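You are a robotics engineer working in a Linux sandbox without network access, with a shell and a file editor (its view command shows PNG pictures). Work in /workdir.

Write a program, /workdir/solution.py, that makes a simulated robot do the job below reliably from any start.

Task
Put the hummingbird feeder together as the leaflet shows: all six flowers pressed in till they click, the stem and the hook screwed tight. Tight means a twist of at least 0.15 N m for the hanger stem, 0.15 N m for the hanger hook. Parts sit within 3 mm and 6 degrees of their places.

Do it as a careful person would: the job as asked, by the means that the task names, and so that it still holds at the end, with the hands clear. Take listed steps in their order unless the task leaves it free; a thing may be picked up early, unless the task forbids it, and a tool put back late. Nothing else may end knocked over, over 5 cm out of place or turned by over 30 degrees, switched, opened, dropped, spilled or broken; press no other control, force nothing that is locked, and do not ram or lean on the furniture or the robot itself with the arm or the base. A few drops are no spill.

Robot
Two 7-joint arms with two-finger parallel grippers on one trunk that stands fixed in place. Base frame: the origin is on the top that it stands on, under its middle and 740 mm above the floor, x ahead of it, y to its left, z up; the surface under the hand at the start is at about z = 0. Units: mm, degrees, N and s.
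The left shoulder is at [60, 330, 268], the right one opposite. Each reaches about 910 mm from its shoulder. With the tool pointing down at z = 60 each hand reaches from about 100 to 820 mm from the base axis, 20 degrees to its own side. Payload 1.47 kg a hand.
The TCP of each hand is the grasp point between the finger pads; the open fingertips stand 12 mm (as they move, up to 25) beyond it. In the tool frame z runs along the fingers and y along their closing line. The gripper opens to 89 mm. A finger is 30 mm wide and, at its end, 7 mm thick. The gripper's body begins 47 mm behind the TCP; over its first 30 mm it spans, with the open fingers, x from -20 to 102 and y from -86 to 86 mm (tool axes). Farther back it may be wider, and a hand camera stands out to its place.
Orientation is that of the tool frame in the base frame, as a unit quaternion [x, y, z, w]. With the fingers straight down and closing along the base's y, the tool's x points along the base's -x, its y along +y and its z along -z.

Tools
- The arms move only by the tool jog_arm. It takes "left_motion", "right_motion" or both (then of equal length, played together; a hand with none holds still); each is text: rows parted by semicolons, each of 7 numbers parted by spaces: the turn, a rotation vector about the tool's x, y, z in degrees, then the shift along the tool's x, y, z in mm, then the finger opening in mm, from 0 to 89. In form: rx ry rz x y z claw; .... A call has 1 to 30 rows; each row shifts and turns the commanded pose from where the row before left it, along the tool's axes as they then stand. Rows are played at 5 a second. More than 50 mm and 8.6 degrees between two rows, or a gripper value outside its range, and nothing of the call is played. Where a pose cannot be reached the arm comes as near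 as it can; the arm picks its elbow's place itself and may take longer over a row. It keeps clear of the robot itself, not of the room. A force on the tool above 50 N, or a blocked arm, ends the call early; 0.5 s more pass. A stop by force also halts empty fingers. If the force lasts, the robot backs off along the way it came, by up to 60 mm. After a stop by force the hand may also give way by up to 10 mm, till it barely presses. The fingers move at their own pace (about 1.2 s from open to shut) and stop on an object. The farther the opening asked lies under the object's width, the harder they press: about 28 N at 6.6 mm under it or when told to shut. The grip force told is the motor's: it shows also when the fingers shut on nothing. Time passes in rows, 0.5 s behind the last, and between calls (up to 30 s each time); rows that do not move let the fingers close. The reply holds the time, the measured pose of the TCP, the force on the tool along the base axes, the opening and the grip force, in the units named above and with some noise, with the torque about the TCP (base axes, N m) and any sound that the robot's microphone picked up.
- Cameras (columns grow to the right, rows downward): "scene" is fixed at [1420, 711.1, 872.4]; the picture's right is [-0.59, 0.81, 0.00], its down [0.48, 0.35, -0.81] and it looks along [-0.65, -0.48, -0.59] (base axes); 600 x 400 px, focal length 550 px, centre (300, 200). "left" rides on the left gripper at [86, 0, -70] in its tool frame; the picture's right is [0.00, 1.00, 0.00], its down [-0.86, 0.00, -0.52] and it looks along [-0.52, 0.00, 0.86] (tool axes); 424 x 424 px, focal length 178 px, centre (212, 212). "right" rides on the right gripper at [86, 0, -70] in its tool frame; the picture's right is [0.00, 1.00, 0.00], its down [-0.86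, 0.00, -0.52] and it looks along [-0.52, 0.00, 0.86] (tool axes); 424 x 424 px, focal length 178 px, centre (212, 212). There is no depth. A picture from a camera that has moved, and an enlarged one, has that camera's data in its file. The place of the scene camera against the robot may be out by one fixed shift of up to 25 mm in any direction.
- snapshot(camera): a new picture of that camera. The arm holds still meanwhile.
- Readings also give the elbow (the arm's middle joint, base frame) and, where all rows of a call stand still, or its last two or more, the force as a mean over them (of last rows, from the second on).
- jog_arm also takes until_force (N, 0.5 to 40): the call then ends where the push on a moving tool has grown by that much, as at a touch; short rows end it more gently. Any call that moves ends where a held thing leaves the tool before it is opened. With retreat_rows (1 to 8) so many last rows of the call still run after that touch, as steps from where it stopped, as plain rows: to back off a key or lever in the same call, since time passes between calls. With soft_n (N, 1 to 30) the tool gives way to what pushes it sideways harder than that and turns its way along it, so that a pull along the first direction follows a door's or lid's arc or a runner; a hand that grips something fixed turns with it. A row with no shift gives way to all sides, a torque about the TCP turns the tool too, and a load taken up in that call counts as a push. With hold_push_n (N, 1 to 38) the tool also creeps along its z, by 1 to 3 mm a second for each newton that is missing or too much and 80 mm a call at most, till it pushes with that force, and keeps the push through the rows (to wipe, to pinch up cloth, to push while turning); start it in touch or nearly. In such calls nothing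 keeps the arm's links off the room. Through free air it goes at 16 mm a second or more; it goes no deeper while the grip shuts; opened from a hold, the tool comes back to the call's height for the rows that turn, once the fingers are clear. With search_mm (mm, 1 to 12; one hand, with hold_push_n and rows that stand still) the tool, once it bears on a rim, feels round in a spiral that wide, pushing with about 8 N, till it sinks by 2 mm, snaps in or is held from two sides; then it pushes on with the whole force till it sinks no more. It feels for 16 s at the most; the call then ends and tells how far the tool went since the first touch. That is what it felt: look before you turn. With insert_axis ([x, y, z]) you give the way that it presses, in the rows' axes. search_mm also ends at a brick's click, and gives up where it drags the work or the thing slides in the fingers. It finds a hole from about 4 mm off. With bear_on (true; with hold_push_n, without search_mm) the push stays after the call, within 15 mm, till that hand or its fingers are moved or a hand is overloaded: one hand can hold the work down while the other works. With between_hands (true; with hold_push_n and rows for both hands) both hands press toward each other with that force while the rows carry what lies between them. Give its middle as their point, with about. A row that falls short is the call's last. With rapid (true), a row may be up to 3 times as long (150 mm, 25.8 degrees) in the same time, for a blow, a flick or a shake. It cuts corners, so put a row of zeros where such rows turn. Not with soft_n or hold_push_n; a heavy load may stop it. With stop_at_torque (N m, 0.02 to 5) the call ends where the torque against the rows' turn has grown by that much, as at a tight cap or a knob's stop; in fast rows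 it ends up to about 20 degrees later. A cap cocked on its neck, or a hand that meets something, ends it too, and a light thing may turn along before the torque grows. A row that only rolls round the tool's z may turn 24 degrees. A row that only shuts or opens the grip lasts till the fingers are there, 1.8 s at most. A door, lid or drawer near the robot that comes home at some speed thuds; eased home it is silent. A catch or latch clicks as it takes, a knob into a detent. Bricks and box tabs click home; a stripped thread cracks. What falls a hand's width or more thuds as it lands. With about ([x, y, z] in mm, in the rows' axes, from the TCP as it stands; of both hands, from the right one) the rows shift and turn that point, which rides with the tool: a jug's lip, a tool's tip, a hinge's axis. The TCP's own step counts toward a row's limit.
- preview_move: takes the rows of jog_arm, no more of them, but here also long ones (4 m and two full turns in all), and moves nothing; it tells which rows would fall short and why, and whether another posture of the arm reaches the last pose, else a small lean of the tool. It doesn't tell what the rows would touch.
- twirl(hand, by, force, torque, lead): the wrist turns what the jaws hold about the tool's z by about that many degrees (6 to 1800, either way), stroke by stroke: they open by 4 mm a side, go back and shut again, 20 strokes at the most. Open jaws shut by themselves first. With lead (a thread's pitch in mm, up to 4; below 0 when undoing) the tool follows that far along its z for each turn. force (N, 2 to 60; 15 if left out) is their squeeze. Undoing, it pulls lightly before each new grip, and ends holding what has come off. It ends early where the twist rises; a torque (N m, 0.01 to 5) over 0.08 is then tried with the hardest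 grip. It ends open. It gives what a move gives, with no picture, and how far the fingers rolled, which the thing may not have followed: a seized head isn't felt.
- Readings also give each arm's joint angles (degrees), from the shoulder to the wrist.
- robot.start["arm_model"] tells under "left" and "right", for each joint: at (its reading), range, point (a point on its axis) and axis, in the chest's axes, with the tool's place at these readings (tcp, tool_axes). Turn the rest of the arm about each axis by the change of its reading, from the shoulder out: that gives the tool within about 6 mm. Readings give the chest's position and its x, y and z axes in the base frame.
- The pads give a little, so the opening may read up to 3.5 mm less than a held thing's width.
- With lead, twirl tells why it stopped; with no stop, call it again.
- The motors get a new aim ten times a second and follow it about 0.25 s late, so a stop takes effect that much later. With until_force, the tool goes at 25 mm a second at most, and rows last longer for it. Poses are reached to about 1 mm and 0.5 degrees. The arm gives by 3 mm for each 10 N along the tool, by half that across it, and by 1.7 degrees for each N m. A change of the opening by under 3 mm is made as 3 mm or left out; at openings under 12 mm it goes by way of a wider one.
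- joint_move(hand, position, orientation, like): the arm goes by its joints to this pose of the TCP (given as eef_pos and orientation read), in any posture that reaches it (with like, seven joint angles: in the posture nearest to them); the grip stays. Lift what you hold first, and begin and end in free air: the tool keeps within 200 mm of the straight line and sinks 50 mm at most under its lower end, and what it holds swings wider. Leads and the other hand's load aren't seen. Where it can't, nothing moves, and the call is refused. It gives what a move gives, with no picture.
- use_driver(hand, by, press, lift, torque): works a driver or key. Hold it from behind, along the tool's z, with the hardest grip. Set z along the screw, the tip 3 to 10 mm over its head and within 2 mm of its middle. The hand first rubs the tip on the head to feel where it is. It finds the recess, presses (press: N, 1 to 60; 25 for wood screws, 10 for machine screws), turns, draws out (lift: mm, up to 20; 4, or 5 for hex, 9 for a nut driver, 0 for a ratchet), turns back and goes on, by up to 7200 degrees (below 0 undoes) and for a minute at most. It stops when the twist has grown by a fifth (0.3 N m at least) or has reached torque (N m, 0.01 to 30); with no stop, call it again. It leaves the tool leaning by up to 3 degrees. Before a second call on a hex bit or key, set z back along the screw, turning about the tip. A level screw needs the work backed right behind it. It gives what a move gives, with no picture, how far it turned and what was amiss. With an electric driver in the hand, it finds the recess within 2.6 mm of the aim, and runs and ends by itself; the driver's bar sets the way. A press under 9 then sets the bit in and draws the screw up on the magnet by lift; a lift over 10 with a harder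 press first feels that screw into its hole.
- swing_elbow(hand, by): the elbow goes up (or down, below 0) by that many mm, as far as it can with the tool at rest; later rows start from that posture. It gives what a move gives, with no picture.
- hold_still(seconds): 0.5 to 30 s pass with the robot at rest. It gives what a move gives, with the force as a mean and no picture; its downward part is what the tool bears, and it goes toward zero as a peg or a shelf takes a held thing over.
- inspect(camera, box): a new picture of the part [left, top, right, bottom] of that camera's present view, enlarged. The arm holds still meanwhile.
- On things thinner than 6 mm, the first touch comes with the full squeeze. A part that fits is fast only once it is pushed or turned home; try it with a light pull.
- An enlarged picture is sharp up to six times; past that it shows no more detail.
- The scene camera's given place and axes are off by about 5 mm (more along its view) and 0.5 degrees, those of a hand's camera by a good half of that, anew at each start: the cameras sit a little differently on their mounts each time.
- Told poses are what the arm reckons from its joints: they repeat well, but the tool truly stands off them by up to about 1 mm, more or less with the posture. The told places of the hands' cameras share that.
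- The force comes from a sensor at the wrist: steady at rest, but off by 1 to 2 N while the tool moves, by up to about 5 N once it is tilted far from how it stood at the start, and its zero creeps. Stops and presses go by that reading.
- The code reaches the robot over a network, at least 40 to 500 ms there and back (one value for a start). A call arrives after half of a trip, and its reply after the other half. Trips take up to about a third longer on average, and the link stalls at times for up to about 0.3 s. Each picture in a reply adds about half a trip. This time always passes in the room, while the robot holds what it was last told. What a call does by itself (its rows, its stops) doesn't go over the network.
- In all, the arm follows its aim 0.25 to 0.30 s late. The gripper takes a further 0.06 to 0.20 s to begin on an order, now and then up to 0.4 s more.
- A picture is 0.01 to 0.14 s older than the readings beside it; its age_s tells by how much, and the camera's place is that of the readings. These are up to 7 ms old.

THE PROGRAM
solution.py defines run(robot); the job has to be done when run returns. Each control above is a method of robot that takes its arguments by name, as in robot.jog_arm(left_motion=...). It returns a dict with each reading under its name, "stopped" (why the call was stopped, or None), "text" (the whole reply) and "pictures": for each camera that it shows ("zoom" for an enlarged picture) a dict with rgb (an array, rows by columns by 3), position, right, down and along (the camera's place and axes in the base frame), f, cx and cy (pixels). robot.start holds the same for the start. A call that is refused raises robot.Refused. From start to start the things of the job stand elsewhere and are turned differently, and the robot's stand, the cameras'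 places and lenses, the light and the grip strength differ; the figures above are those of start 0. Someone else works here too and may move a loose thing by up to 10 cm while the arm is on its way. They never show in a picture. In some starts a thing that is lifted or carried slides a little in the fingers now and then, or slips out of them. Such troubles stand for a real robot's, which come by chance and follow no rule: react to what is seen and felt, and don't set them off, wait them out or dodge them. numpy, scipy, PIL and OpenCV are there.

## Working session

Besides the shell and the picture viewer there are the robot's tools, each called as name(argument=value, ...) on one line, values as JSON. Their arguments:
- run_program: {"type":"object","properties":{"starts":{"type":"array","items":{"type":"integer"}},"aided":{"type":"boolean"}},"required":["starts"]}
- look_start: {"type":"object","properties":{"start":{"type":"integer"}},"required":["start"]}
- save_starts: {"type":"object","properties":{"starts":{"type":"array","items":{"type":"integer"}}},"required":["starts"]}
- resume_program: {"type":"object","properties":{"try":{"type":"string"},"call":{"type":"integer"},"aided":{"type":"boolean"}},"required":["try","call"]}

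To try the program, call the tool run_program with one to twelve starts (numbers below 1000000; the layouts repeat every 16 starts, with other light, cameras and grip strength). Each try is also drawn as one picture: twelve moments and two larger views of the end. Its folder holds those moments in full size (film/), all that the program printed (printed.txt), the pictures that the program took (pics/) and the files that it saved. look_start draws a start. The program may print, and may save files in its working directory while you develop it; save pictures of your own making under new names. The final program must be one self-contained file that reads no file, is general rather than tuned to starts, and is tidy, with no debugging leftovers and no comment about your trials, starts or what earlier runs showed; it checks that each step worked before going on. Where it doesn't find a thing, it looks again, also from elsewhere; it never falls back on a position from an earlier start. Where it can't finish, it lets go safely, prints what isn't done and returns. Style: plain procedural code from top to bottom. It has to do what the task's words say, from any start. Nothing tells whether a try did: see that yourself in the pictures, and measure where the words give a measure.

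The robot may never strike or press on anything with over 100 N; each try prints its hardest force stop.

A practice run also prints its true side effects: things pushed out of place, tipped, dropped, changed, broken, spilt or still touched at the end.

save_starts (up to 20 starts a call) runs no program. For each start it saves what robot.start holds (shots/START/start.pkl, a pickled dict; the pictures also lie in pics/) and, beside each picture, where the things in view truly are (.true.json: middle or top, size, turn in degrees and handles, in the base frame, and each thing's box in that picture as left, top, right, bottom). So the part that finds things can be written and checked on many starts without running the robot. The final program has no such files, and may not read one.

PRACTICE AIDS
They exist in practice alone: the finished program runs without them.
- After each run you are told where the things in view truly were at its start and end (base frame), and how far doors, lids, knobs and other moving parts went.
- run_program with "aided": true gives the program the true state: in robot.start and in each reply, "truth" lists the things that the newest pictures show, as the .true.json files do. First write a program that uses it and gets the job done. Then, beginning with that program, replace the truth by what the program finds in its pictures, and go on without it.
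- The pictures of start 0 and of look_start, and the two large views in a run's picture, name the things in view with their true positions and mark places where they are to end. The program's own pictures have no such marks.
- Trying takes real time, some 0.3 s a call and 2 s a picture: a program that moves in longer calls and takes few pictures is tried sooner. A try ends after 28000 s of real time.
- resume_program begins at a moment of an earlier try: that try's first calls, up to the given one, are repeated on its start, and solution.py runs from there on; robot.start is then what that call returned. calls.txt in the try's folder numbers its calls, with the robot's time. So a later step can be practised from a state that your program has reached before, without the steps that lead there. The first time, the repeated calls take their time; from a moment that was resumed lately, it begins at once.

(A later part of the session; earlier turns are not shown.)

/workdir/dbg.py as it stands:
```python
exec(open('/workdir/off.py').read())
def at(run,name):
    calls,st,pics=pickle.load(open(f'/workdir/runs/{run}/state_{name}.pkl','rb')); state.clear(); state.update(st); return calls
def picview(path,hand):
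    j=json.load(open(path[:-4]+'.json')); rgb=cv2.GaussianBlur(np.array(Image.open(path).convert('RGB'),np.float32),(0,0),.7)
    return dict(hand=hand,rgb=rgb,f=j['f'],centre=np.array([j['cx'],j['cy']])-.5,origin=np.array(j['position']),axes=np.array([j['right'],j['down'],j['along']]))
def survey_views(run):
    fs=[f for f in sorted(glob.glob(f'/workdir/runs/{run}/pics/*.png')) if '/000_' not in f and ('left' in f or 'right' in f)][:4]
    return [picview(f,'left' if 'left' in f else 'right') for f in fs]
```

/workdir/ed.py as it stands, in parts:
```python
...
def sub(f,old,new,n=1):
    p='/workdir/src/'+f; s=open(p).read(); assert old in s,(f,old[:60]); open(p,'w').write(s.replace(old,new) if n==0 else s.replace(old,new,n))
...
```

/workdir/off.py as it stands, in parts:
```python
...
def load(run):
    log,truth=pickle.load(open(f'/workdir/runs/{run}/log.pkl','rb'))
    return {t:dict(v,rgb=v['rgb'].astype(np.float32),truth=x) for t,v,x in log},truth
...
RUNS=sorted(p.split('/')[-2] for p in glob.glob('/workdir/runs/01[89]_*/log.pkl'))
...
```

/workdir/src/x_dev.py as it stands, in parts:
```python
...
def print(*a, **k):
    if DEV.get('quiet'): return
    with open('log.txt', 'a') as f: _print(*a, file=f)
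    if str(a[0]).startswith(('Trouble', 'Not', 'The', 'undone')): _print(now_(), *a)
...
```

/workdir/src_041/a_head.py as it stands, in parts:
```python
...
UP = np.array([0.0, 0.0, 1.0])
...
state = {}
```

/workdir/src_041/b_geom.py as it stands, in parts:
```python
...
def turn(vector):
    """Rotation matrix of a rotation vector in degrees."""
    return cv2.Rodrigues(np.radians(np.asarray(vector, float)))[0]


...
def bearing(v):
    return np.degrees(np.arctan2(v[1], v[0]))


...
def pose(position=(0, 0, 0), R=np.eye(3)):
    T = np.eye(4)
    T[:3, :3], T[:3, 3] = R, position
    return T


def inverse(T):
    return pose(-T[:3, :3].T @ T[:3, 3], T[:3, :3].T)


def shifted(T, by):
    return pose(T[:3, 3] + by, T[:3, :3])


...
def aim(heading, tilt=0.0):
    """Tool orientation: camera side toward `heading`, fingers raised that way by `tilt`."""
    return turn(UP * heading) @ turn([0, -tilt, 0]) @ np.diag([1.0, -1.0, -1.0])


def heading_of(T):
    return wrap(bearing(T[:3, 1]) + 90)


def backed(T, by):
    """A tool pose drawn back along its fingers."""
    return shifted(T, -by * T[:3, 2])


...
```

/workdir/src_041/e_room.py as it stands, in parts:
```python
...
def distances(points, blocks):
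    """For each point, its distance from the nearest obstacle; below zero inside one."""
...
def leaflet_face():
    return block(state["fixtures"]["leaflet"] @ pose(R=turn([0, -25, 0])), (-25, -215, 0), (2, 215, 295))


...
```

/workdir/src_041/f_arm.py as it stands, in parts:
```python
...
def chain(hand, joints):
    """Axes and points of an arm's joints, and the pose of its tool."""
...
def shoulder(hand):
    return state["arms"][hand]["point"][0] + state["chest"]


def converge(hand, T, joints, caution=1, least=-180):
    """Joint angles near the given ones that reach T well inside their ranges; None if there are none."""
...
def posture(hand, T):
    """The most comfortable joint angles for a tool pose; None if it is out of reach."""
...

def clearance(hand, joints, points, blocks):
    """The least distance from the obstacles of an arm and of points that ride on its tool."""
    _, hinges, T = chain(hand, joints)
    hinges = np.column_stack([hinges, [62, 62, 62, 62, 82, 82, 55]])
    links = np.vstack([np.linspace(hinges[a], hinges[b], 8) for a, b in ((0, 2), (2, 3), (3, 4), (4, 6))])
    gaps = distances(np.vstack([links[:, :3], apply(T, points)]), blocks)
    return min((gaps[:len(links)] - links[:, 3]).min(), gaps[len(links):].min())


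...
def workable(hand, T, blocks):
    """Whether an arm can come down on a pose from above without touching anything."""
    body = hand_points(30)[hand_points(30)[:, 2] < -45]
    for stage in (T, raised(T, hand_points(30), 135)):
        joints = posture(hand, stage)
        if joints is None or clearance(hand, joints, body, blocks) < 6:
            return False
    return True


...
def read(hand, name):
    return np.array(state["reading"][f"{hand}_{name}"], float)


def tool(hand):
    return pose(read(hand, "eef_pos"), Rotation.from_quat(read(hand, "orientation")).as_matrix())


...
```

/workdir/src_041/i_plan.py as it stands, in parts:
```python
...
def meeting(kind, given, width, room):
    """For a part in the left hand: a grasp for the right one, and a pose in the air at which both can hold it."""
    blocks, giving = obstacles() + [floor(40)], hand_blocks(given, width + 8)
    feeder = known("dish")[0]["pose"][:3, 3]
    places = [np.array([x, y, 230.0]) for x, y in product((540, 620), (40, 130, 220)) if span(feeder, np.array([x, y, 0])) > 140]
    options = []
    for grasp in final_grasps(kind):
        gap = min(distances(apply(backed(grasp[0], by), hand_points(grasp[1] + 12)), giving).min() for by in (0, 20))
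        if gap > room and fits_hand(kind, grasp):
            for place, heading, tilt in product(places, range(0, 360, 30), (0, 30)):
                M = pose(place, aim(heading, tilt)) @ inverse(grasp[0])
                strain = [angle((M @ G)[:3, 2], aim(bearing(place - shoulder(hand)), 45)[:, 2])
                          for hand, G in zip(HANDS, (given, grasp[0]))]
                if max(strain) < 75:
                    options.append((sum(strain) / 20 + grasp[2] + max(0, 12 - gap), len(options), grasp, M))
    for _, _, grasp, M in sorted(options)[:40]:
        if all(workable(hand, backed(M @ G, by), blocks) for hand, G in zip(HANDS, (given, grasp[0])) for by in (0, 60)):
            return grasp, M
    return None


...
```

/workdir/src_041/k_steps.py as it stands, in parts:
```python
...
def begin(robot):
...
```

```bash
cd /workdir; grep -n -B12 -A32 "arm leant.*28 N" runs/041_start146/log.txt | cut -c1-200; echo ......; grep -n -B32 -A22 "moat does not" runs/041_start146/log.txt | cut -c1-200
```

```text
43-   [c201 t329] lower [605.3   6.5  39.9] depth 6.0 hd -30 tl 1 
44-   [c208 t337] locate left d038 cover [578.7, -41.5, 27.5] tilt 0.0 agree 0.98 moved [-0. -0. -0.] TRUE d=[ 0.7 -0.5 -3.8] tilt 0 
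45-   [c208 t337] open_holes open 2 filled 4 
46-   [c220 t358] pick left (19, 0, 0, 6) w 28.7 hd 1 tl 2 d041 flower [680.5, 378.3, 9.8] tilt 1.7 agree 0.95 moved [-1.3  0.3  0.1] 
47-   [c224 t364] measure_held d042 flower agree 0.72 shift(tool) [ 0.8 -0.6  0.2] axis change 0.9 w 28.7 TRUE d=[1.6 1.4 0.1] tilt 1 
48-     stop [c227 t369] stopped in row 5 (left force [524.4 -41.1  75.7] F [-0.5, 0.5, 0.4] Tz 0.02
49-   [c227 t369] lower [525.5 -41.1  40. ] depth 1.7 hd -45 tl 1 
50-     stop [c230 t373] stopped in row 5 (left force [526.1 -41.3  76.9] F [-0.3, 0.0, 0.6] Tz 0.02
51-   [c230 t373] lower [526.7 -41.1  40. ] depth 0.5 hd -45 tl 1 
52-   [c233 t377] lower [525.5 -39.9  40. ] depth 5.7 hd -45 tl 1 
53-   [c240 t385] locate left d043 cover [579.4, -40.4, 27.5] tilt 0.0 agree 0.98 moved [-0.  0. -0.] TRUE d=[ 0.4  0.6 -3.8] tilt 0 
54-   [c240 t385] open_holes open 1 filled 5 
55:The arm leant ['the right upper arm leant on something, up to 28 N']
56-The arm leant ['the right upper arm leant on something, up to 32 N']
57-The leaflet moved [202.0, 13.0, 133.0] 80.0
58-The arm leant ['the right upper arm leant on something, up to 27 N']
59-   [c253 t410] pick right (19, 60, -8, 3) w 27.7 hd 166 tl 12 d046 flower [604.5, 199.3, 14.4] tilt 58.2 agree 0.93 moved [-2.9 -0.3 -0.1] 
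60-   [c259 t421] measure_held d047 flower agree 0.87 shift(tool) [-0.2  0.2 -0. ] axis change 2.5 w 27.7 TRUE d=[-1.3  0.5  5. ] tilt 0 
61-   [c262 t425] lower [551.6   5.9  39.9] depth 2.7 hd -15 tl 63 
62-   [c265 t429] lower [552.8   5.9  39.9] depth 2.5 hd -15 tl 63 
63-   [c268 t433] lower [551.6   7.1  39.9] depth 2.4 hd -15 tl 63 
64-   [c271 t437] lower [550.4   5.9  39.9] depth 2.7 hd -15 tl 63 
65-   [c274 t441] lower [551.6   4.7  39.9] depth 2.4 hd -15 tl 63 
66-   [c277 t445] lower [553.3   7.6  39.9] depth 2.3 hd -15 tl 63 
67-   [c280 t449] lower [551.3   8.3  39.9] depth 2.5 hd -15 tl 63 
68-   [c283 t453] lower [549.5   7.2  39.9] depth 2.5 hd -15 tl 63 
69-   [c286 t457] lower [549.3   5.1  39.9] depth 2.5 hd -15 tl 63 
70-     stop [c289 t461] stopped in row 5 (righ force [532.9   9.4  74.9] F [-0.7, 0.0, 0.7] Tz 0.11
71-   [c289 t461] lower [550.8   3.7  39.9] depth 2.2 hd -15 tl 63 
72-     stop [c292 t465] stopped in row 5 (righ force [534.8   9.1  74.5] F [-0.6, -0.1, 0.6] Tz 0.12
73-   [c292 t465] lower [552.9   3.9  39.9] depth 2.6 hd -15 tl 63 
74-   [c295 t469] lower [554.    5.7  39.9] depth 2.3 hd -15 tl 63 
75-Trouble: the flower does not go into its place.
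76-    [c296 t471] free_hands 1
77-     stop [c300 t480] stopped in row 7 (righ force [422.5 310.6  51.8] F [-0.5, -0.3, 0.1] Tz 0.02
78-   [c302 t484] set_down  
79-   [c308 t494] locate left d048 cover [581.6, -42.5, 27.5] tilt 0.0 agree 0.99 moved [0. 0. 0.] TRUE d=[ 0.6 -0.5 -3.8] tilt 0 
80-   [c308 t494] open_holes open 1 filled 5 
81-   [c319 t513] examine d051 flower [425.9, 284.5, 12.2] tilt 58.6 agree 0.86 TRUE d=[-0.1  1.3 -0.8] tilt 58 
82-   [c327 t530] pick left (19, 60, -8, 3) w 29.0 hd 83 tl 2 d052 flower [425.2, 284.6, 12.2] tilt 58.4 agree 0.78 moved [-0.7  0.1 -0. ] 
83-   [c333 t540] measure_held d053 flower agree 0.93 shift(tool) [-0.1 -0.8 -0.2] axis change 1.2 w 29.0 TRUE d=[ 2.3 -0.7  0. ] tilt 2 
84-   [c336 t545] lower [556.6   3.8  39.9] depth 6.1 hd -75 tl 59 
85-   [c343 t555] locate left d054 cover [582.2, -42.3, 27.5] tilt 0.0 agree 0.99 moved [-0. -0.  0.] TRUE d=[ 1.2 -0.3 -3.8] tilt 0 
86-   [c343 t555] open_holes open 0 filled 6 
87-== [c343 t555] press_flowers
......
132-     stop [c476 t801] stopped (left hand): t he held thing left the tool; the commanded pose is now the measured one [475.1 309.6 197.7] F [-1.1, -11.7, -0.7] Tz -0.05
133-      [c476 t801] ['heard: thud']
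134-Trouble: the moat has slipped out of the left hand.
135-    [c476 t801] free_hands 2
136-   [c481 t807] locate left d071 cover [589.7, -30.4, 27.4] tilt 0.0 agree 0.98 moved [-0.  0.  0.] TRUE d=[-1.3 -0.4 -3.8] tilt 0 
137-   [c488 t817] examine d073 moat [441.0, 360.2, 8.9] tilt 0.3 agree 0.97 TRUE d=[-0.1  0.1 -1.1] tilt 0 
138-   [c496 t831] pick left (19, 0, 0, 11) w 53.5 hd 33 tl 0 d074 moat [440.4, 360.4, 9.0] tilt 0.2 agree 0.98 moved [-0.6  0.2  0.1] 
139-   [c499 t835] measure_held d075 moat agree 0.95 shift(tool) [-2.5 -0.2 -0.7] axis change 3.9 w 53.5 TRUE d=[-0.8  1.3 -3.6] tilt 1 
140-     stop [c502 t840] stopped in row 5 (left force [592.1 -31.6 186.2] F [-0.5, 0.3, 0.6] Tz 0.01
141-   [c502 t840] lower [591.2 -30.7 164.9] depth 7.6 hd -30 tl 4 
142-     stop [c505 t844] stopped in row 5 (left force [592.8 -31.4 186.3] F [-0.5, 0.2, 0.6] Tz 0.01
143-   [c505 t844] lower [592.4 -30.7 164.9] depth 7.5 hd -30 tl 4 
144-     stop [c508 t848] stopped in row 5 (left force [592.4 -30.4 186.3] F [-0.4, 0.1, 0.9] Tz 0.01
145-   [c508 t848] lower [591.2 -29.5 164.9] depth 7.5 hd -30 tl 4 
146-     stop [c511 t852] stopped in row 5 (left force [590.9 -31.7 186. ] F [-0.5, 0.1, 0.5] Tz 0.02
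147-   [c511 t852] lower [590.  -30.7 164.9] depth 7.8 hd -30 tl 4 
148-     stop [c514 t856] stopped in row 5 (left force [591.9 -32.9 186.1] F [-0.5, 0.0, 0.8] Tz 0.01
149-   [c514 t856] lower [591.2 -31.9 164.9] depth 7.7 hd -30 tl 4 
150-     stop [c517 t860] stopped in row 5 (left force [593.6 -29.8 186.1] F [-0.5, 0.4, 0.7] Tz 0.01
151-   [c517 t860] lower [592.9 -29.  164.9] depth 7.7 hd -30 tl 4 
152-     stop [c520 t864] stopped in row 5 (left force [591.3 -29.2 185.2] F [-1.2, 0.4, 0.2] Tz 0.02
153-   [c520 t864] lower [590.9 -28.3 164.9] depth 8.6 hd -30 tl 4 
154-     stop [c523 t868] stopped in row 5 (left force [590.  -30.4 184.6] F [-0.9, 0.9, 0.5] Tz 0.01
155-   [c523 t868] lower [589.2 -29.4 164.9] depth 9.2 hd -30 tl 4 
156-     stop [c526 t872] stopped in row 5 (left force [590.  -32.9 185.9] F [-0.4, 0.1, 1.0] Tz 0.01
157-   [c526 t872] lower [588.9 -31.5 164.9] depth 7.9 hd -30 tl 4 
158-     stop [c529 t876] stopped in row 5 (left force [590.7 -33.9 186.1] F [-0.7, 0.1, 0.6] Tz 0.02
159-   [c529 t876] lower [590.4 -33.  164.9] depth 7.7 hd -30 tl 4 
160-     stop [c532 t879] stopped in row 5 (left force [592.8 -34.2 186. ] F [-0.7, 0.2, 0.7] Tz 0.02
161-   [c532 t879] lower [592.5 -32.7 164.9] depth 7.8 hd -30 tl 4 
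162-     stop [c535 t883] stopped in row 5 (left force [594.5 -32.2 186. ] F [-0.5, 0.2, 0.5] Tz 0.02
163-   [c535 t883] lower [593.6 -31.  164.9] depth 7.8 hd -30 tl 4 
164:Trouble: the moat does not go into its place.
165-    [c536 t885] free_hands 3
166-   [c541 t896] set_down  
167-   [c554 t918] survey {'board': ([524.0, 298.0], 0), 'leaflet': ([296.0, 8.0], -10)}[('dish', [589.0, -28.0]), ('cover', [590.0, -28.0]), ('hook', [706.0, 431.0]), ('flower', [643.0, -38.0]), ('fl
168-   [c559 t928] locate left d076 cover [591.5, -30.7, 27.4] tilt 0.0 agree 0.98 moved [ 0.  0. -0.] TRUE d=[ 0.5  0.3 -3.8] tilt 0 
169-   [c566 t939] examine d078 moat [408.0, 307.1, 8.8] tilt 0.6 agree 0.97 TRUE d=[-0.1  0.2 -1.2] tilt 0 
170-   [c574 t952] pick left (19, 0, 0, 11) w 53.5 hd 1 tl 0 d079 moat [407.8, 307.5, 8.7] tilt 0.6 agree 0.98 moved [-0.2  0.4 -0. ] 
171-   [c577 t956] measure_held d080 moat agree 0.94 shift(tool) [-0.4 -0.9 -0.1] axis change 0.2 w 53.5 TRUE d=[ 0.2  1.1 -1.2] tilt 1 
172-     stop [c580 t961] stopped in row 4 (left force [590.7 -30.2 187.9] F [-0.4, 0.6, -0.3] Tz 0.01
173-   [c580 t961] lower [591.5 -29.9 164.9] depth 6.3 hd -30 tl 0 
174-     stop [c583 t964] stopped in row 4 (left force [592.1 -30.2 188.6] F [-1.1, 0.3, 0.4] Tz 0.01
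175-   [c583 t964] lower [592.7 -29.9 164.9] depth 5.5 hd -30 tl 0 
176-   [c586 t968] lower [591.5 -28.7 164.9] depth 12.9 hd -30 tl 0 
177-== [c589 t974] screw_hook_on
178-   [c594 t982] locate right d081 cover [590.4, -29.9, 27.4] tilt 0.0 agree 0.91 moved [ 0. -0. -0.] TRUE d=[-0.6  1.1 -3.8] tilt 0 
179-   [c607 t1009] pick left None w 54.1 hd 51 tl 0 d083 hook [705.7, 430.9, 10.2] tilt 88.1 agree 0.81 moved [-0.7  0.1 -0. ] 
180-     stop [c611 t1017] stopped in row 8 (left force [442.6 313.5  36.8] F [0.4, 0.0, 0.6] Tz 0.0
181-   [c613 t1020] set_down  
182-Trouble: the hook had to be taken out into the open first.
183-    [c613 t1020] free_hands 4
184-   [c619 t1029] locate right d084 cover [591.0, -30.0, 27.4] tilt 0.0 agree 0.92 moved [ 0.  0. -0.] TRUE d=[ 0.   1.  -3.8] tilt 0 
185-   [c631 t1051] examine d086 hook [434.8, 290.4, 22.0] tilt 102.4 agree 0.73 TRUE d=[ 0.7  0.2 -1.7] tilt 101 
186-   [c639 t1072] pick left (5.6, -96, -8, 3) w 22.1 hd -89 tl 7 d087 hook [435.7, 290.0, 22.0] tilt 102.4 agree 0.73 moved [ 0.9 -0.4  0. ] 
```

```bash
cd /workdir; grep -n -B28 -A10 "does not go" runs/041_start142/log.txt | grep -v "stop \[" | cut -c1-200; echo .....;  grep -n -B10 -A22 "cannot be handed" runs/041_start129/log.txt | cut -c1-200
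```

```text
27-   [c119 t190] measure_held d022 flower agree 0.90 shift(tool) [ 0.5 -0.4  0.6] axis change 0.3 w 28.7 TRUE d=[ 3.7 -2.4  0.7] tilt 1 
28-   [c122 t194] lower [ 636.9 -184.    39.8] depth 5.6 hd -60 tl 60 
29-   [c129 t203] locate left d023 cover [608.2, -134.4, 27.3] tilt 0.0 agree 0.99 moved [-0.  0. -0.] TRUE d=[ 2.2 -0.4 -3.9] tilt 0 
30-   [c129 t203] open_holes open 5 filled 1 
31-   [c140 t224] pick left (19, 60, -8, 3) w 28.7 hd -167 tl 8 d026 flower [588.9, 64.5, 12.4] tilt 57.6 agree 0.94 moved [-1.9 -2.2 -0. ] 
32-   [c144 t232] measure_held d027 flower agree 0.92 shift(tool) [-0.2 -0.5 -0.1] axis change 0.9 w 28.7 TRUE d=[ 4.7 -0.   2.6] tilt 5 
33-   [c147 t236] lower [ 664.7 -135.1   39.8] depth 3.7 hd -30 tl 61 
34-   [c154 t245] locate left d028 cover [608.9, -135.0, 27.3] tilt 0.0 agree 0.99 moved [ 0. -0.  0.] TRUE d=[ 2.9 -0.  -3.9] tilt 0 
35-   [c154 t245] open_holes open 4 filled 2 
36-   [c166 t266] pick left (19, 12, 0, 6) w 28.7 hd -4 tl 11 d031 flower [733.2, 239.2, 9.2] tilt 2.0 agree 0.97 moved [ 1.  -0.5 -0. ] 
37-   [c170 t272] measure_held d032 flower agree 0.78 shift(tool) [ 0.2 -0.2  0.1] axis change 0.9 w 28.7 TRUE d=[ 2.3 -1.3 -1.2] tilt 2 
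38-   [c173 t276] lower [ 581.  -182.7   39.8] depth 5.5 hd -45 tl 13 
39-   [c180 t284] locate left d033 cover [608.2, -134.8, 27.3] tilt 0.0 agree 0.98 moved [-0. -0. -0.] TRUE d=[ 2.2  0.2 -3.9] tilt 0 
40-   [c180 t284] open_holes open 3 filled 3 
41-   [c192 t304] pick left (19, -12, -8, 3) w 28.7 hd -3 tl 47 d036 flower [662.1, 189.5, 11.8] tilt 59.3 agree 0.96 moved [ 3.6 -0.6  0.1] 
42-   [c200 t313] measure_held d037 flower agree 0.68 shift(tool) [-0.6 -0.1 -0.2] axis change 2.1 w 28.7 TRUE d=[ 0.6 -1.3 -2.6] tilt 2 
43-   [c203 t317] lower [635.6 -87.   39.8] depth 2.2 hd 60 tl 10 
44-   [c206 t321] lower [636.8 -87.   39.8] depth 2.0 hd 60 tl 10 
45-   [c209 t324] lower [635.6 -85.8  39.8] depth 2.1 hd 60 tl 10 
46-   [c212 t328] lower [634.4 -87.   39.8] depth 2.3 hd 60 tl 10 
47-   [c215 t332] lower [635.6 -88.2  39.8] depth 2.5 hd 60 tl 10 
48-   [c218 t336] lower [637.3 -85.3  39.8] depth 2.4 hd 60 tl 10 
49-   [c221 t340] lower [635.3 -84.6  39.8] depth 2.4 hd 60 tl 10 
50-   [c224 t343] lower [633.6 -85.7  39.8] depth 2.4 hd 60 tl 11 
51-   [c227 t347] lower [633.3 -87.8  39.8] depth 2.3 hd 60 tl 10 
52-   [c230 t351] lower [634.8 -89.3  39.8] depth 3.2 hd 60 tl 10 
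53-   [c233 t355] lower [636.9 -89.1  39.8] depth 2.1 hd 60 tl 10 
54-   [c236 t358] lower [638.  -87.3  39.8] depth 2.1 hd 60 tl 10 
55:Trouble: the flower does not go into its place.
56-    [c237 t359] free_hands 1
58-   [c245 t373] set_down  
59-   [c251 t383] locate left d038 cover [607.8, -135.0, 27.3] tilt 0.0 agree 0.97 moved [-0. -0. -0.] TRUE d=[ 1.8  0.  -3.9] tilt 0 
60-   [c251 t383] open_holes open 3 filled 3 
61-   [c258 t393] examine d041 flower [434.6, 121.7, 11.4] tilt 55.0 agree 0.91 TRUE d=[ 1.2  0.4 -1. ] tilt 58 
62-   [c266 t410] pick left (19, 48, -8, 3) w 28.7 hd 180 tl 9 d042 flower [432.9, 120.8, 11.3] tilt 55.4 agree 0.92 moved [-1.7 -0.9 -0.1] 
63-   [c270 t417] measure_held d043 flower agree 0.90 shift(tool) [ 0.  -0.4  0.3] axis change 0.5 w 28.7 TRUE d=[ 4.1 -2.   1.6] tilt 3 
64-   [c273 t421] lower [638.5 -89.5  39.8] depth 5.2 hd -30 tl 48 
65-   [c280 t430] locate left d044 cover [608.5, -134.4, 27.3] tilt 0.0 agree 0.98 moved [-0.  0. -0.] TRUE d=[ 2.5 -0.4 -4. ] tilt 0 
.....
105-== [c403 t717] screw_hook_on
106-   [c408 t725] locate right d066 cover [604.9, -83.8, 27.4] tilt 0.0 agree 0.97 moved [-0.  0. -0.] TRUE d=[-1.1  2.2 -3.9] tilt 0 
107-   [c421 t768] pick left None w 24.1 hd -40 tl 0 d068 hook [716.2, 75.9, 23.3] tilt 114.8 agree 0.91 moved [-0.4  0.5 -0. ] 
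108-   [c427 t780] set_down  
109-Trouble: the hook had to be taken out into the open first.
110-    [c427 t780] free_hands 1
111-   [c433 t790] locate right d069 cover [604.4, -83.8, 27.4] tilt 0.0 agree 0.96 moved [ 0.  0. -0.] TRUE d=[-1.6  2.2 -3.9] tilt 0 
112-   [c441 t806] examine d071 hook [492.9, 206.6, 21.1] tilt 99.7 agree 0.77 TRUE d=[-0.4 -0.5 -1.3] tilt 101 
113-   [c449 t826] pick left (5.6, 96, 8, 3) w 21.5 hd -46 tl 8 d072 hook [492.9, 207.4, 21.2] tilt 99.8 agree 0.89 moved [-0.   0.8  0.1] 
114-   [c450 t826] measure_held d073 hook agree 0.90 shift(tool) [ 0.2  0.1 -0.7] axis change 0.9 w 21.5 TRUE d=[-0.4  0.5  0.1] tilt 102 
115:Trouble: the hook cannot be handed over.
116-    [c450 t826] free_hands 2
117-     stop [c454 t835] stopped in row 8 (left force [489.8 203.7  41.7] F [-0.2, 0.2, -0.4] Tz 0.03
118-   [c456 t838] set_down  
119-   [c469 t863] survey {'board': ([570.0, 200.0], -5), 'leaflet': ([350.0, -58.0], -4)}[('dish', [603.0, -87.0]), ('cover', [604.0, -87.0]), ('flower', [642.0, -47.0]), ('flower', [589.0, -36.0]), 
120-   [c473 t869] locate right d074 cover [605.0, -86.0, 27.4] tilt 0.0 agree 0.97 moved [ 0. -0. -0.] TRUE d=[-1.  -0.  -3.9] tilt 0 
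121-   [c481 t884] examine d076 hook [492.8, 204.4, 22.5] tilt 100.4 agree 0.75 TRUE d=[-0.1 -0.3 -0.3] tilt 101 
122-   [c489 t906] pick left None w 24.4 hd 10 tl 0 d077 hook [492.5, 204.7, 22.4] tilt 100.3 agree 0.83 moved [-0.3  0.3 -0.1] 
123-     stop [c493 t914] stopped in row 8 (left force [499.1 192.2  40.5] F [-0.9, 0.2, 0.4] Tz 0.01
124-   [c495 t918] set_down  
125-Trouble: the hook had to be taken out into the open first.
126-    [c495 t918] free_hands 3
127-   [c501 t926] locate right d078 cover [605.3, -84.8, 27.4] tilt 0.0 agree 0.97 moved [-0.  0. -0.] TRUE d=[-0.7  1.2 -3.9] tilt 0 
128-   [c509 t942] examine d080 hook [493.6, 196.5, 22.3] tilt 101.4 agree 0.81 TRUE d=[-0.   0.3 -1. ] tilt 101 
129-   [c517 t965] pick left (5.6, -96, -8, 3) w 21.8 hd 137 tl 10 d081 hook [493.1, 196.5, 22.2] tilt 101.1 agree 0.92 moved [-0.6 -0.  -0.1] 
130-   [c518 t965] measure_held d082 hook agree 0.94 shift(tool) [ 0.2 -0.2  0.4] axis change 0.5 w 21.8 TRUE d=[-0.6  0.3 -0.3] tilt 101 
131-   [c524 t978] measure_held d083 hook agree 0.88 shift(tool) [ 0.1 -0.1 -0.2] axis change 0.7 w 21.8 TRUE d=[ 0.  -1.  -0.7] tilt 30 
132-   [c532 t989] measure_held d084 hook agree 0.77 shift(tool) [-0.3 -0.2  0. ] axis change 0.3 w 4.8 TRUE d=[-0.6 -0.4 -1.1] tilt 30 
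133-   [c534 t995] hand_over  
134-   [c536 t999] measure_held d085 hook agree 0.84 shift(tool) [-0.8 -0.2  0.7] axis change 0.0 w 4.8 TRUE d=[-0.1 -0.8 -1.5] tilt 1 
135-   [c537 t999] find_stud d086 stud [604.5, -86.5, 164.9] tilt 0.0 agree 0.78 moved [-0.9 -1.7  0. ] 
136-   [c540 t1005] borne -0.60 z 217.2 j7 -148 
137-     stop [c542 t1008] stopped in row 4 (righ force [603.8 -85.6 209.3] F [1.5, 1.0, 0.0] Tz 0.0
```

```bash
cd /workdir; sed -n 240,256p runs/041_start146/calls.txt; cat > /tmp/q.py <<'E'
exec(open('/workdir/dbg.py').read())
at('041_start146','free1')
print(state['fixtures']['leaflet'], state['held']['right']['rest'])
held=state['held']['right']; P=held['rest']; 
G=inverse(held['pose']); T=P@G
true=pose([199,8,0],turn(UP*(80-90)))@pose([92,0,0]); print(true)
for name,TT in (('grasp',T),('back',backed(T,45)),('up',shifted(T,40*UP))):
    j=posture('right',TT); print(name,TT[:3,3],heading_of(TT),j)
    _,h,_=chain('right',j); print(np.round(h[:4]))
    links=np.linspace(h[0],h[2],12)
    print(np.round(distances(links,[leaflet_face()])), np.round(distances(np.linspace(h[2],h[3],3),[leaflet_face()])), np.round(distances(np.linspace(h[3],h[4],6),[leaflet_face()])))
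    for d3 in (-10,10):
        jj=converge('right',TT,j+np.array([0,0,d3*2,0,0,0,0])); h=chain('right',jj)[1]; print('  ',jj,np.round(distances(np.linspace(h[0],h[2],12),[leaflet_face()]).min()))
E
python3 /tmp/q.py; ls runs/041_start146/film
```

```text
240 385.6 s inspect
241 387.4 s jog_arm
242 389.5 s joint_move
243 389.7 s inspect
244 393.8 s joint_move
245 395.2 s jog_arm
246 398.8 s joint_move
247 400.4 s jog_arm
248 400.7 s inspect
249 402.0 s jog_arm
250 404.7 s jog_arm
251 406.4 s jog_arm
252 408.4 s jog_arm
253 410.0 s jog_arm
254 412.1 s jog_arm
255 415.8 s joint_move
256 419.2 s joint_move
[[  1.    0.2   0.  288. ]
 [ -0.2   1.    0.   -6. ]
 [  0.    0.    1.    0. ]
 [  0.    0.    0.    1. ]] [[ -0.5  -0.1  -0.8 604.5]
 [  0.   -1.    0.1 199.3]
 [ -0.9   0.    0.5  14.4]
 [  0.    0.    0.    1. ]]
[[  1.    0.2   0.  289.6]
 [ -0.2   1.    0.   -8. ]
 [  0.    0.    1.    0. ]
 [  0.    0.    0.    1. ]]
grasp [582.  196.   49.6] 164.85495165177485 [  41.9   62.8    0.3   52.6   14.3   56.4 -130.6]
[[  60. -330.  268.]
 [  60. -330.  268.]
 [ 254. -156.  402.]
 [ 272. -140.  355.]]
[146. 127. 110.  95.  85.  84.  90. 103. 121. 139. 158. 177.] [177. 165. 156.] [156. 186. 218. 250. 281. 313.]
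   [  51.    64.5  -19.1   51.4   34.    60.  -137.6] 70.0
   [  32.5   64.2   19.6   52.9   -6.3   55.7 -122.4] 95.0
back [583.2 184.4  93. ] 164.85495165177485 [  41.1   57.2    0.2   55.6   14.1   59.2 -130.7]
[[  60. -330.  268.]
 [  60. -330.  268.]
 [ 246. -168.  427.]
 [ 267. -149.  383.]]
[146. 129. 114. 101.  94.  95. 103. 116. 134. 153. 173. 193.] [193. 181. 171.] [171. 199. 232. 266. 300. 334.]
   [  50.7   58.8  -19.2   54.6   32.5   62.6 -137.7] 82.0
   [  31.1   58.6   19.7   55.9   -5.1   58.4 -122.8] 103.0
up [582.  196.   89.6] 164.85495165177485 [  41.8   59.9    0.2   51.3   13.7   60.5 -129.5]
[[  60. -330.  268.]
 [  60. -330.  268.]
 [ 249. -161.  415.]
 [ 268. -143.  370.]]
[146. 128. 112.  98.  90.  89.  96. 109. 127. 146. 165. 184.] [184. 172. 163.] [163. 193. 227. 262. 296. 331.]
   [  50.7   61.5  -19.2   50.3   32.5   63.8 -136.1] 77.0
   [  32.6   61.2   19.7   51.6   -5.7   59.8 -122. ] 98.0
00_0s.png
01_50s.png
02_102s.png
03_147s.png
04_233s.png
05_364s.png
06_561s.png
07_736s.png
08_808s.png
09_946s.png
10_1168s.png
11_1250s.png
```

```bash
cd /workdir; cat > /tmp/q.py <<'E'
exec(open('/workdir/off.py').read())
import types
fits=pickle.load(open('v/fits.pkl','rb'))
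for r in RUNS:
    n=int(r.split('start')[1]); st=pickle.load(open('shots/%d/start.pkl'%(n%16),'rb'))
    begin(types.SimpleNamespace(start=st)); L,T=load(r)
    for nm,key,off in(('board','peg',0),('leaflet','leaflet',92)):
        b=[t for t in T if key in t['name']][0]; state['fixtures'][nm]=pose([*b['centre'][:2],0],turn(UP*(b['yaw']-90)))@pose([off,0,0])
    d=np.array([t for t in T if 'dish' in t['name']][0]['centre'])*[1,1,0]
    s=np.array([t for t in T if 'stem' in t['name']][0]['centre'])*[1,1,0]
    c=np.array([t for t in T if 'cover' in t['name']][0]['centre'])*[1,1,0]
    out='L%d'%(n%16)
    for h,p in (('right',s+91*UP),('right',d+60*UP),('right',c+50*UP),('left',d+[30,-45,60])):
        for tilt in (0,12,24,36):
            TT=pose(p,aim(bearing(p-shoulder(h)),tilt)); j=posture(h,TT)
            if j is not None: break
        if j is None: out+=' | none'; continue
        hin=chain(h,j)[1]; dd=distances(np.linspace(hin[0],hin[2],8),[leaflet_face()])
        out+=' | %s j2 %.0f d0 %.0f min %.0f cl %.0f'%(h[0],j[1],dd[0],dd.min(),(dd-np.linspace(62,110,8)).min())
    print(out)
E
python3 /tmp/q.py
```

```text
L1 | r j2 38 d0 143 min 122 cl 46 | r j2 34 d0 143 min 126 cl 50 | r j2 29 d0 143 min 138 cl 69 | l j2 56 d0 226 min 137 cl 40
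L3 | r j2 39 d0 131 min 121 cl 45 | r j2 38 d0 131 min 113 cl 37 | r j2 32 d0 131 min 118 cl 44 | l j2 66 d0 297 min 156 cl 47
L6 | r j2 32 d0 135 min 124 cl 51 | r j2 23 d0 135 min 128 cl 59 | r j2 41 d0 135 min 112 cl 37 | l j2 57 d0 229 min 137 cl 41
L9 | r j2 27 d0 150 min 143 cl 72 | r j2 29 d0 150 min 139 cl 63 | r j2 29 d0 150 min 138 cl 63 | l j2 65 d0 298 min 153 cl 43
L2 | r j2 48 d0 144 min 102 cl 19 | r j2 35 d0 144 min 132 cl 56 | r j2 27 d0 144 min 144 cl 76 | l j2 55 d0 159 min 99 cl 15
L4 | r j2 39 d0 108 min 102 cl 32 | r j2 33 d0 108 min 99 cl 30 | r j2 25 d0 108 min 105 cl 36 | l j2 71 d0 332 min 132 cl 22
L5 | r j2 27 d0 105 min 99 cl 30 | r j2 17 d0 105 min 105 cl 39 | r j2 4 d0 105 min 105 cl 43 | l j2 51 d0 153 min 106 cl 23
L7 | r j2 31 d0 141 min 133 cl 61 | r j2 31 d0 141 min 129 cl 54 | r j2 14 d0 141 min 140 cl 71 | l j2 74 d0 370 min 176 cl 66
L8 | r j2 40 d0 192 min 155 cl 70 | r j2 29 d0 192 min 183 cl 106 | r j2 25 d0 192 min 192 cl 127 | l j2 56 d0 119 min 79 cl 2
L10 | r j2 39 d0 155 min 141 cl 66 | r j2 23 d0 155 min 150 cl 80 | r j2 43 d0 155 min 122 cl 42 | l j2 42 d0 289 min 227 cl 131
L11 | r j2 50 d0 148 min 111 cl 30 | r j2 27 d0 148 min 138 cl 64 | r j2 12 d0 148 min 148 cl 82 | l j2 44 d0 179 min 140 cl 55
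L12 | r j2 32 d0 146 min 138 cl 66 | r j2 20 d0 146 min 142 cl 73 | r j2 24 d0 146 min 138 cl 67 | l j2 53 d0 332 min 216 cl 106
L13 | r j2 33 d0 151 min 141 cl 66 | r j2 30 d0 151 min 139 cl 63 | r j2 30 d0 151 min 138 cl 62 | l j2 74 d0 330 min 137 cl 27
L14 | r j2 32 d0 154 min 142 cl 66 | r j2 32 d0 154 min 137 cl 61 | r j2 27 d0 154 min 144 cl 70 | l j2 69 d0 353 min 203 cl 93
L15 | r j2 32 d0 123 min 118 cl 48 | r j2 19 d0 123 min 121 cl 53 | r j2 45 d0 123 min 95 cl 19 | l j2 62 d0 347 min 179 cl 69
L0 | r j2 49 d0 145 min 100 cl 17 | r j2 34 d0 145 min 131 cl 55 | r j2 33 d0 145 min 144 cl 73 | l j2 45 d0 158 min 121 cl 39
```

```bash
cd /workdir; cat > /tmp/p.py <<'E'
exec(open('/workdir/ed.py').read())
sub('f_arm.py','''def clearance(hand, joints, points, blocks):
    """The least distance from the obstacles of an arm and of points that ride on its tool."""
    _, hinges, T = chain(hand, joints)
    hinges = np.column_stack([hinges, [62, 62, 62, 62, 82, 82, 55]])''','''def clearance(hand, joints, points, blocks, sway=0):
    """The least distance from the obstacles of an arm, whose elbow may sway, and of points that ride on its tool."""
    _, hinges, T = chain(hand, joints)
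    hinges = np.column_stack([hinges, [62, 62, 62 + sway, 62, 82, 82, 55]])''')
sub('f_arm.py','clearance(hand, joints, body, blocks) < 6','clearance(hand, joints, body, blocks, 52) < 6')
sub('i_plan.py','''                if max(strain) < 75:
                    options.append((sum(strain) / 20 + grasp[2] + max(0, 12 - gap), len(options), grasp, M))''','''                if max(strain) < 75:
                    M = shifted(M, UP * max(0, 140 - backed(M @ given, 307)[2, 3]))
                    options.append((sum(strain) / 20 + grasp[2] + max(0, 12 - gap), len(options), grasp, M))''')
E
python3 /tmp/p.py; timeout 570 python3 t10.py
```

```text
L1 lf(12,0,6)/13 lf(12,-8,6)/11 lf(0,0,6)/1 lf(0,0,6)/2 lf(60,-8,3)/5 lf(48,-8,3)/9 rs(0,0,16)/0 lm(12,0,11)/9 lh(108,8,3)/10> 15s
L3 lf(60,-8,3)/1 lf(24,-8,6)/24 lf(12,0,3)/12 lf(60,-8,3)/11 lf(-12,-8,3)/46 lf(60,-8,3)/17 rs(0,0,16)/0 lm(12,0,11)/12 lhROUGH/0v24 !e open first 5s
L6 lf(60,-8,3)/1 lf(0,0,6)/1 lf(0,0,6)/1 lf(60,-8,3)/14 lf(60,-8,6)/2 lfROUGH/0v24 !e open first rs(0,0,16)/0 lm(0,0,11)/1 lh(-108,-8,3)/7> 9s
L9 lf(12,0,6)/11 lf(60,-8,3)/8 lf(12,0,6)/12 lf(0,0,6)/0 lf(0,0,6)/1 lfROUGH/0v23 !e open first rs(0,0,16)/0 lm(12,0,11)/10 lhROUGH/0v24 !e open first 8s
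L2 lf(0,0,6)/1 lf(0,0,6)/1 lf(0,0,6)/1 lf(0,0,6)/2 lf(0,0,6)/1 lfROUGH/0v24 !e open first rs(0,0,16)/0 lm(0,0,11)/1 lhROUGH/0v24 !e open first 6s
L4 lf(24,0,3)/24 lf(24,-8,6)/23 lf(24,-8,6)/25 lf(12,0,3)/11 lf(12,0,6)/12 lf(0,8,6)/0 rs(0,0,16)/0 lm(12,0,6)/12 lh(-84,-8,3)/20> 12s
L5 lf(0,0,6)/1 lf(0,0,6)/1 lf(60,-8,3)/13 lf(0,0,6)/1 lf(0,0,6)/1 lf(0,0,6)/0 rs(0,0,16)/0 lm(0,0,11)/1 lhROUGH/0v24 !e open first 7s
L7 lf(24,-8,6)/23 lf(60,-8,3)/5 lf(12,0,3)/12 lf(12,0,6)/12 lf(0,0,6)/2 lf(60,-8,3)/5 rs(0,0,16)/0 lm(12,0,11)/11 lh(-84,-8,6)/1> 7s
L8 lf(12,0,6)/12 lf(12,0,6)/12 lf(0,0,6)/2 lf(0,0,6)/1 lf(0,8,6)/0 lf(48,-8,3)/11 rs(0,0,16)/0 lm(24,0,11)/8 lh(-96,-8,3)/7> 8s
L10 lf(0,0,6)/1 lf(0,0,6)/1 lf(60,-8,3)/6 lf(0,0,6)/1 lf(60,-8,3)/3 lfROUGH/0v24 !e open first rs(0,0,16)/0 lm(0,0,11)/1 lh(-96,-8,6)/6> 9s
L11 lf(60,-8,3)/5 lf(0,-8,6)/0 lf(-12,0,3)/13 lf(0,0,6)/1 lf(0,8,6)/2 lf(60,-8,3)/10 rs(0,0,16)/0 lm(0,0,11)/1 lhROUGH/0v24 !e open first 5s
L12 lf(0,8,6)/1 lf(0,0,6)/1 lf(0,0,6)/1 lf(0,0,6)/1 lf(0,0,6)/1 lf(0,0,6)/1 rs(0,0,16)/0 lm(-12,0,11)/13 lh(-96,-8,3)/6> 8s
L13 lf(24,-8,6)/24 lf(24,-8,6)/23 lf(12,0,6)/12 lf(12,-8,6)/11 lf(60,-8,3)/2 lf(60,-8,3)/14 rs(0,0,16)/0 lm(12,0,11)/12 lh(-96,-8,3)/8> 9s
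L14 lf(60,-8,3)/3 lf(60,-8,3)/8 lf(12,0,6)/12 lf(-12,-8,3)/46 lf(0,0,6)/0 lfROUGH/0v24 !e open first rs(0,0,16)/0 lm(12,0,11)/12 lh(-84,-8,3)/25> 11s
L15 lf(12,0,6)/12 lf(60,-8,3)/3 lf(12,0,6)/12 lf(0,0,6)/1 lf(0,0,6)/1 lf(60,-8,3)/2 rs(0,0,16)/0 lm(24,0,11)/7 lhROUGH/0v24 !e open first 5s
L0 lf(60,-8,3)/10 lf(0,0,6)/1 lf(0,0,6)/0 lf(0,0,6)/1 lf(0,0,6)/0 lfROUGH/0v24 !e open first rs(0,0,16)/0 lm(0,0,11)/1 lh(-84,-8,3)/4> 5s
```

```bash
cd /workdir; for r in runs/035_* runs/040_* runs/041_*; do echo -n "$r "; grep -E "tighten" $r/log.txt | sed -E 's/.*tighten (True|False) dish [^ ]+ stem rel ([^ ]+) hook rel ([^ ]+)/\1:\2\/\3/' | tr '\n' ' '; grep -E "rest_on" $r/log.txt | tail -1 | sed -E 's/.*rest_on//' | tr '\n' ' '; grep -B1 -E "tighten True" $r/log.txt | grep -oE "T \[[^]]*\]" | tr '\n' ' '; echo; done
```

```text
runs/035_start111 True:135.0/-164.0  True:146.0/35.0   z 236.2 dish -41.0 stem rel 146.0 hook rel 35.0  T [0.22, 0.01, 0.0] T [-0.02, 0.04, 0.05] 
runs/035_start112 True:-42.0/-42.0  True:-22.0/8.0   z 236.4 dish 150.0 stem rel -22.0 hook rel 8.0  T [0.06, -0.06, -0.07] T [-0.04, -0.06, 0.01] 
runs/035_start113 True:77.0/-180.0  True:nan/46.0   z 236.7 dish None stem rel nan hook rel 46.0  T [0.04, 0.02, -0.08] T [0.05, -0.01, 0.02] 
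runs/035_start114 True:64.0/-69.0   z 154.3 dish -114.0 stem rel 64.0 hook rel -69.0  T [0.09, 0.01, 0.01] 
runs/035_start115 True:23.0/29.0   z 154.2 dish -137.0 stem rel 22.0 hook rel 30.0  T [-0.04, -0.1, -0.01] 
runs/035_start116 True:-86.0/-97.0  True:nan/20.0   z 236.7 dish None stem rel nan hook rel 20.0  T [-0.03, -0.04, -0.09] T [-0.01, 0.02, -0.02] 
runs/035_start117 True:157.0/54.0  True:179.0/-68.0   z 236.3 dish -90.0 stem rel 179.0 hook rel -68.0  T [0.15, 0.17, -0.08] T [-0.11, 0.13, -0.04] 
runs/035_start120 True:164.0/-39.0  True:178.0/35.0   z 236.6 dish -61.0 stem rel 178.0 hook rel 35.0  T [0.07, 0.07, -0.06] T [0.05, 0.21, 0.04] 
runs/035_start121 True:140.0/-89.0  True:157.0/40.0   z 236.7 dish -20.0 stem rel 157.0 hook rel 40.0  T [0.17, 0.0, -0.06] T [-0.07, 0.14, -0.02] 
runs/035_start125 True:-165.0/-160.0  True:-146.0/27.0   z 236.5 dish 26.0 stem rel -146.0 hook rel 27.0  T [-0.03, -0.04, -0.05] T [-0.08, 0.06, 0.03] 
runs/035_start126 True:124.0/56.0  True:142.0/28.0   z 237.0 dish -45.0 stem rel 142.0 hook rel 28.0  T [-0.09, 0.1, 0.02] T [-0.11, 0.13, 0.03] 
runs/035_start127 True:132.0/-162.0  True:140.0/43.0   z 236.8 dish -55.0 stem rel 140.0 hook rel 43.0  T [0.13, -0.02, 0.04] T [-0.12, 0.07, 0.02] 
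runs/040_start128 True:-40.0/-69.0  True:nan/0.0   z 236.5 dish 122.0 stem rel -32.0 hook rel 0.0  T [-0.03, 0.02, 0.03] T [-0.08, 0.04, 0.02] 
runs/040_start129 True:76.0/176.0  True:nan/7.0   z 236.1 dish None stem rel nan hook rel 6.0  T [0.06, -0.07, -0.04] T [-0.15, 0.1, 0.0] 
runs/040_start130 True:60.0/-44.0  True:nan/19.0   z 236.1 dish None stem rel nan hook rel 19.0  T [-0.18, 0.11, -0.07] T [-0.17, 0.13, -0.01] 
runs/040_start131 True:32.0/26.0  True:43.0/25.0   z 236.5 dish -168.0 stem rel 43.0 hook rel 25.0  T [0.14, -0.04, 0.0] T [-0.1, 0.19, 0.06] 
runs/040_start132 True:-82.0/-126.0  True:nan/3.0   z 236.5 dish None stem rel nan hook rel 3.0  T [-0.08, 0.17, -0.03] T [-0.1, 0.18, -0.01] 
runs/040_start133 True:146.0/58.0  True:163.0/-62.0   z 237.4 dish -116.0 stem rel 163.0 hook rel -62.0  T [0.16, -0.07, -0.02] T [-0.04, 0.01, 0.02] 
runs/040_start134 True:42.0/28.0  True:nan/30.0   z 236.4 dish None stem rel nan hook rel 29.0  T [0.25, -0.01, 0.04] T [-0.06, 0.04, -0.04] 
runs/040_start135 True:-102.0/-145.0  True:-85.0/28.0   z 236.5 dish 60.0 stem rel -85.0 hook rel 28.0  T [-0.05, 0.01, -0.04] T [-0.21, 0.19, 0.03] 
runs/040_start138 True:142.0/-160.0  True:nan/32.0   z 237.3 dish None stem rel nan hook rel 32.0  T [-0.11, -0.14, 0.0] T [0.01, 0.03, 0.06] 
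runs/040_start139 True:-4.0/-126.0  True:nan/31.0   z 236.7 dish None stem rel nan hook rel 31.0  T [0.12, 0.0, -0.04] T [-0.07, 0.14, 0.0] 
runs/040_start140 
runs/040_start142 
runs/041_start129 True:74.0/-180.0  True:nan/17.0   z 236.3 dish None stem rel nan hook rel 17.0  T [0.14, -0.06, -0.03] T [-0.16, 0.1, -0.01] 
runs/041_start140 True:128.0/-107.0  True:151.0/27.0   z 236.3 dish -45.0 stem rel 151.0 hook rel 27.0  T [-0.04, 0.03, -0.08] T [-0.11, 0.05, -0.04] 
runs/041_start142 True:128.0/38.0  True:nan/8.0   z 236.1 dish None stem rel nan hook rel 8.0  T [0.1, -0.05, -0.01] T [-0.03, 0.02, 0.02] 
runs/041_start143 True:142.0/170.0  True:164.0/-1.0   z 237.0 dish -57.0 stem rel 164.0 hook rel -1.0  T [-0.06, 0.05, -0.03] T [-0.04, 0.19, -0.02] 
runs/041_start144 True:-44.0/-48.0  True:-30.0/11.0   z 236.3 dish None stem rel nan hook rel 11.0  T [0.06, 0.02, -0.05] T [-0.15, 0.12, 0.0] 
runs/041_start145 True:74.0/152.0  True:90.0/-13.0   z 236.5 dish -127.0 stem rel 90.0 hook rel -13.0  T [-0.19, 0.08, -0.11] T [-0.11, 0.13, 0.01] 
runs/041_start146 True:61.0/-48.0  True:nan/13.0   z 236.1 dish None stem rel nan hook rel 13.0  T [-0.07, 0.04, -0.07] T [-0.23, 0.02, 0.0] 
runs/041_start147 True:24.0/29.0  True:nan/18.0   z 236.4 dish 171.0 stem rel 44.0 hook rel 18.0  T [-0.09, 0.0, -0.08] T [-0.14, 0.05, 0.03] 
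runs/041_start148 True:-95.0/-108.0  True:-83.0/13.0   z 236.4 dish 59.0 stem rel -83.0 hook rel 13.0  T [-0.02, 0.01, -0.08] T [-0.09, 0.07, -0.02] 
runs/041_start149 True:78.0/121.0  True:101.0/-5.0   z 236.7 dish -121.0 stem rel 101.0 hook rel -5.0  T [0.02, -0.01, -0.03] T [-0.04, 0.07, -0.03] 
runs/041_start152 True:169.0/-37.0  True:-176.0/41.0   z 237.1 dish -15.0 stem rel -176.0 hook rel 41.0  T [0.01, 0.09, 0.02] T [-0.17, 0.16, 0.01] 
runs/041_start153 True:145.0/-96.0  True:nan/26.0   z 237.1 dish None stem rel nan hook rel 26.0  T [-0.21, 0.03, -0.06] T [-0.21, 0.17, -0.01] 
```

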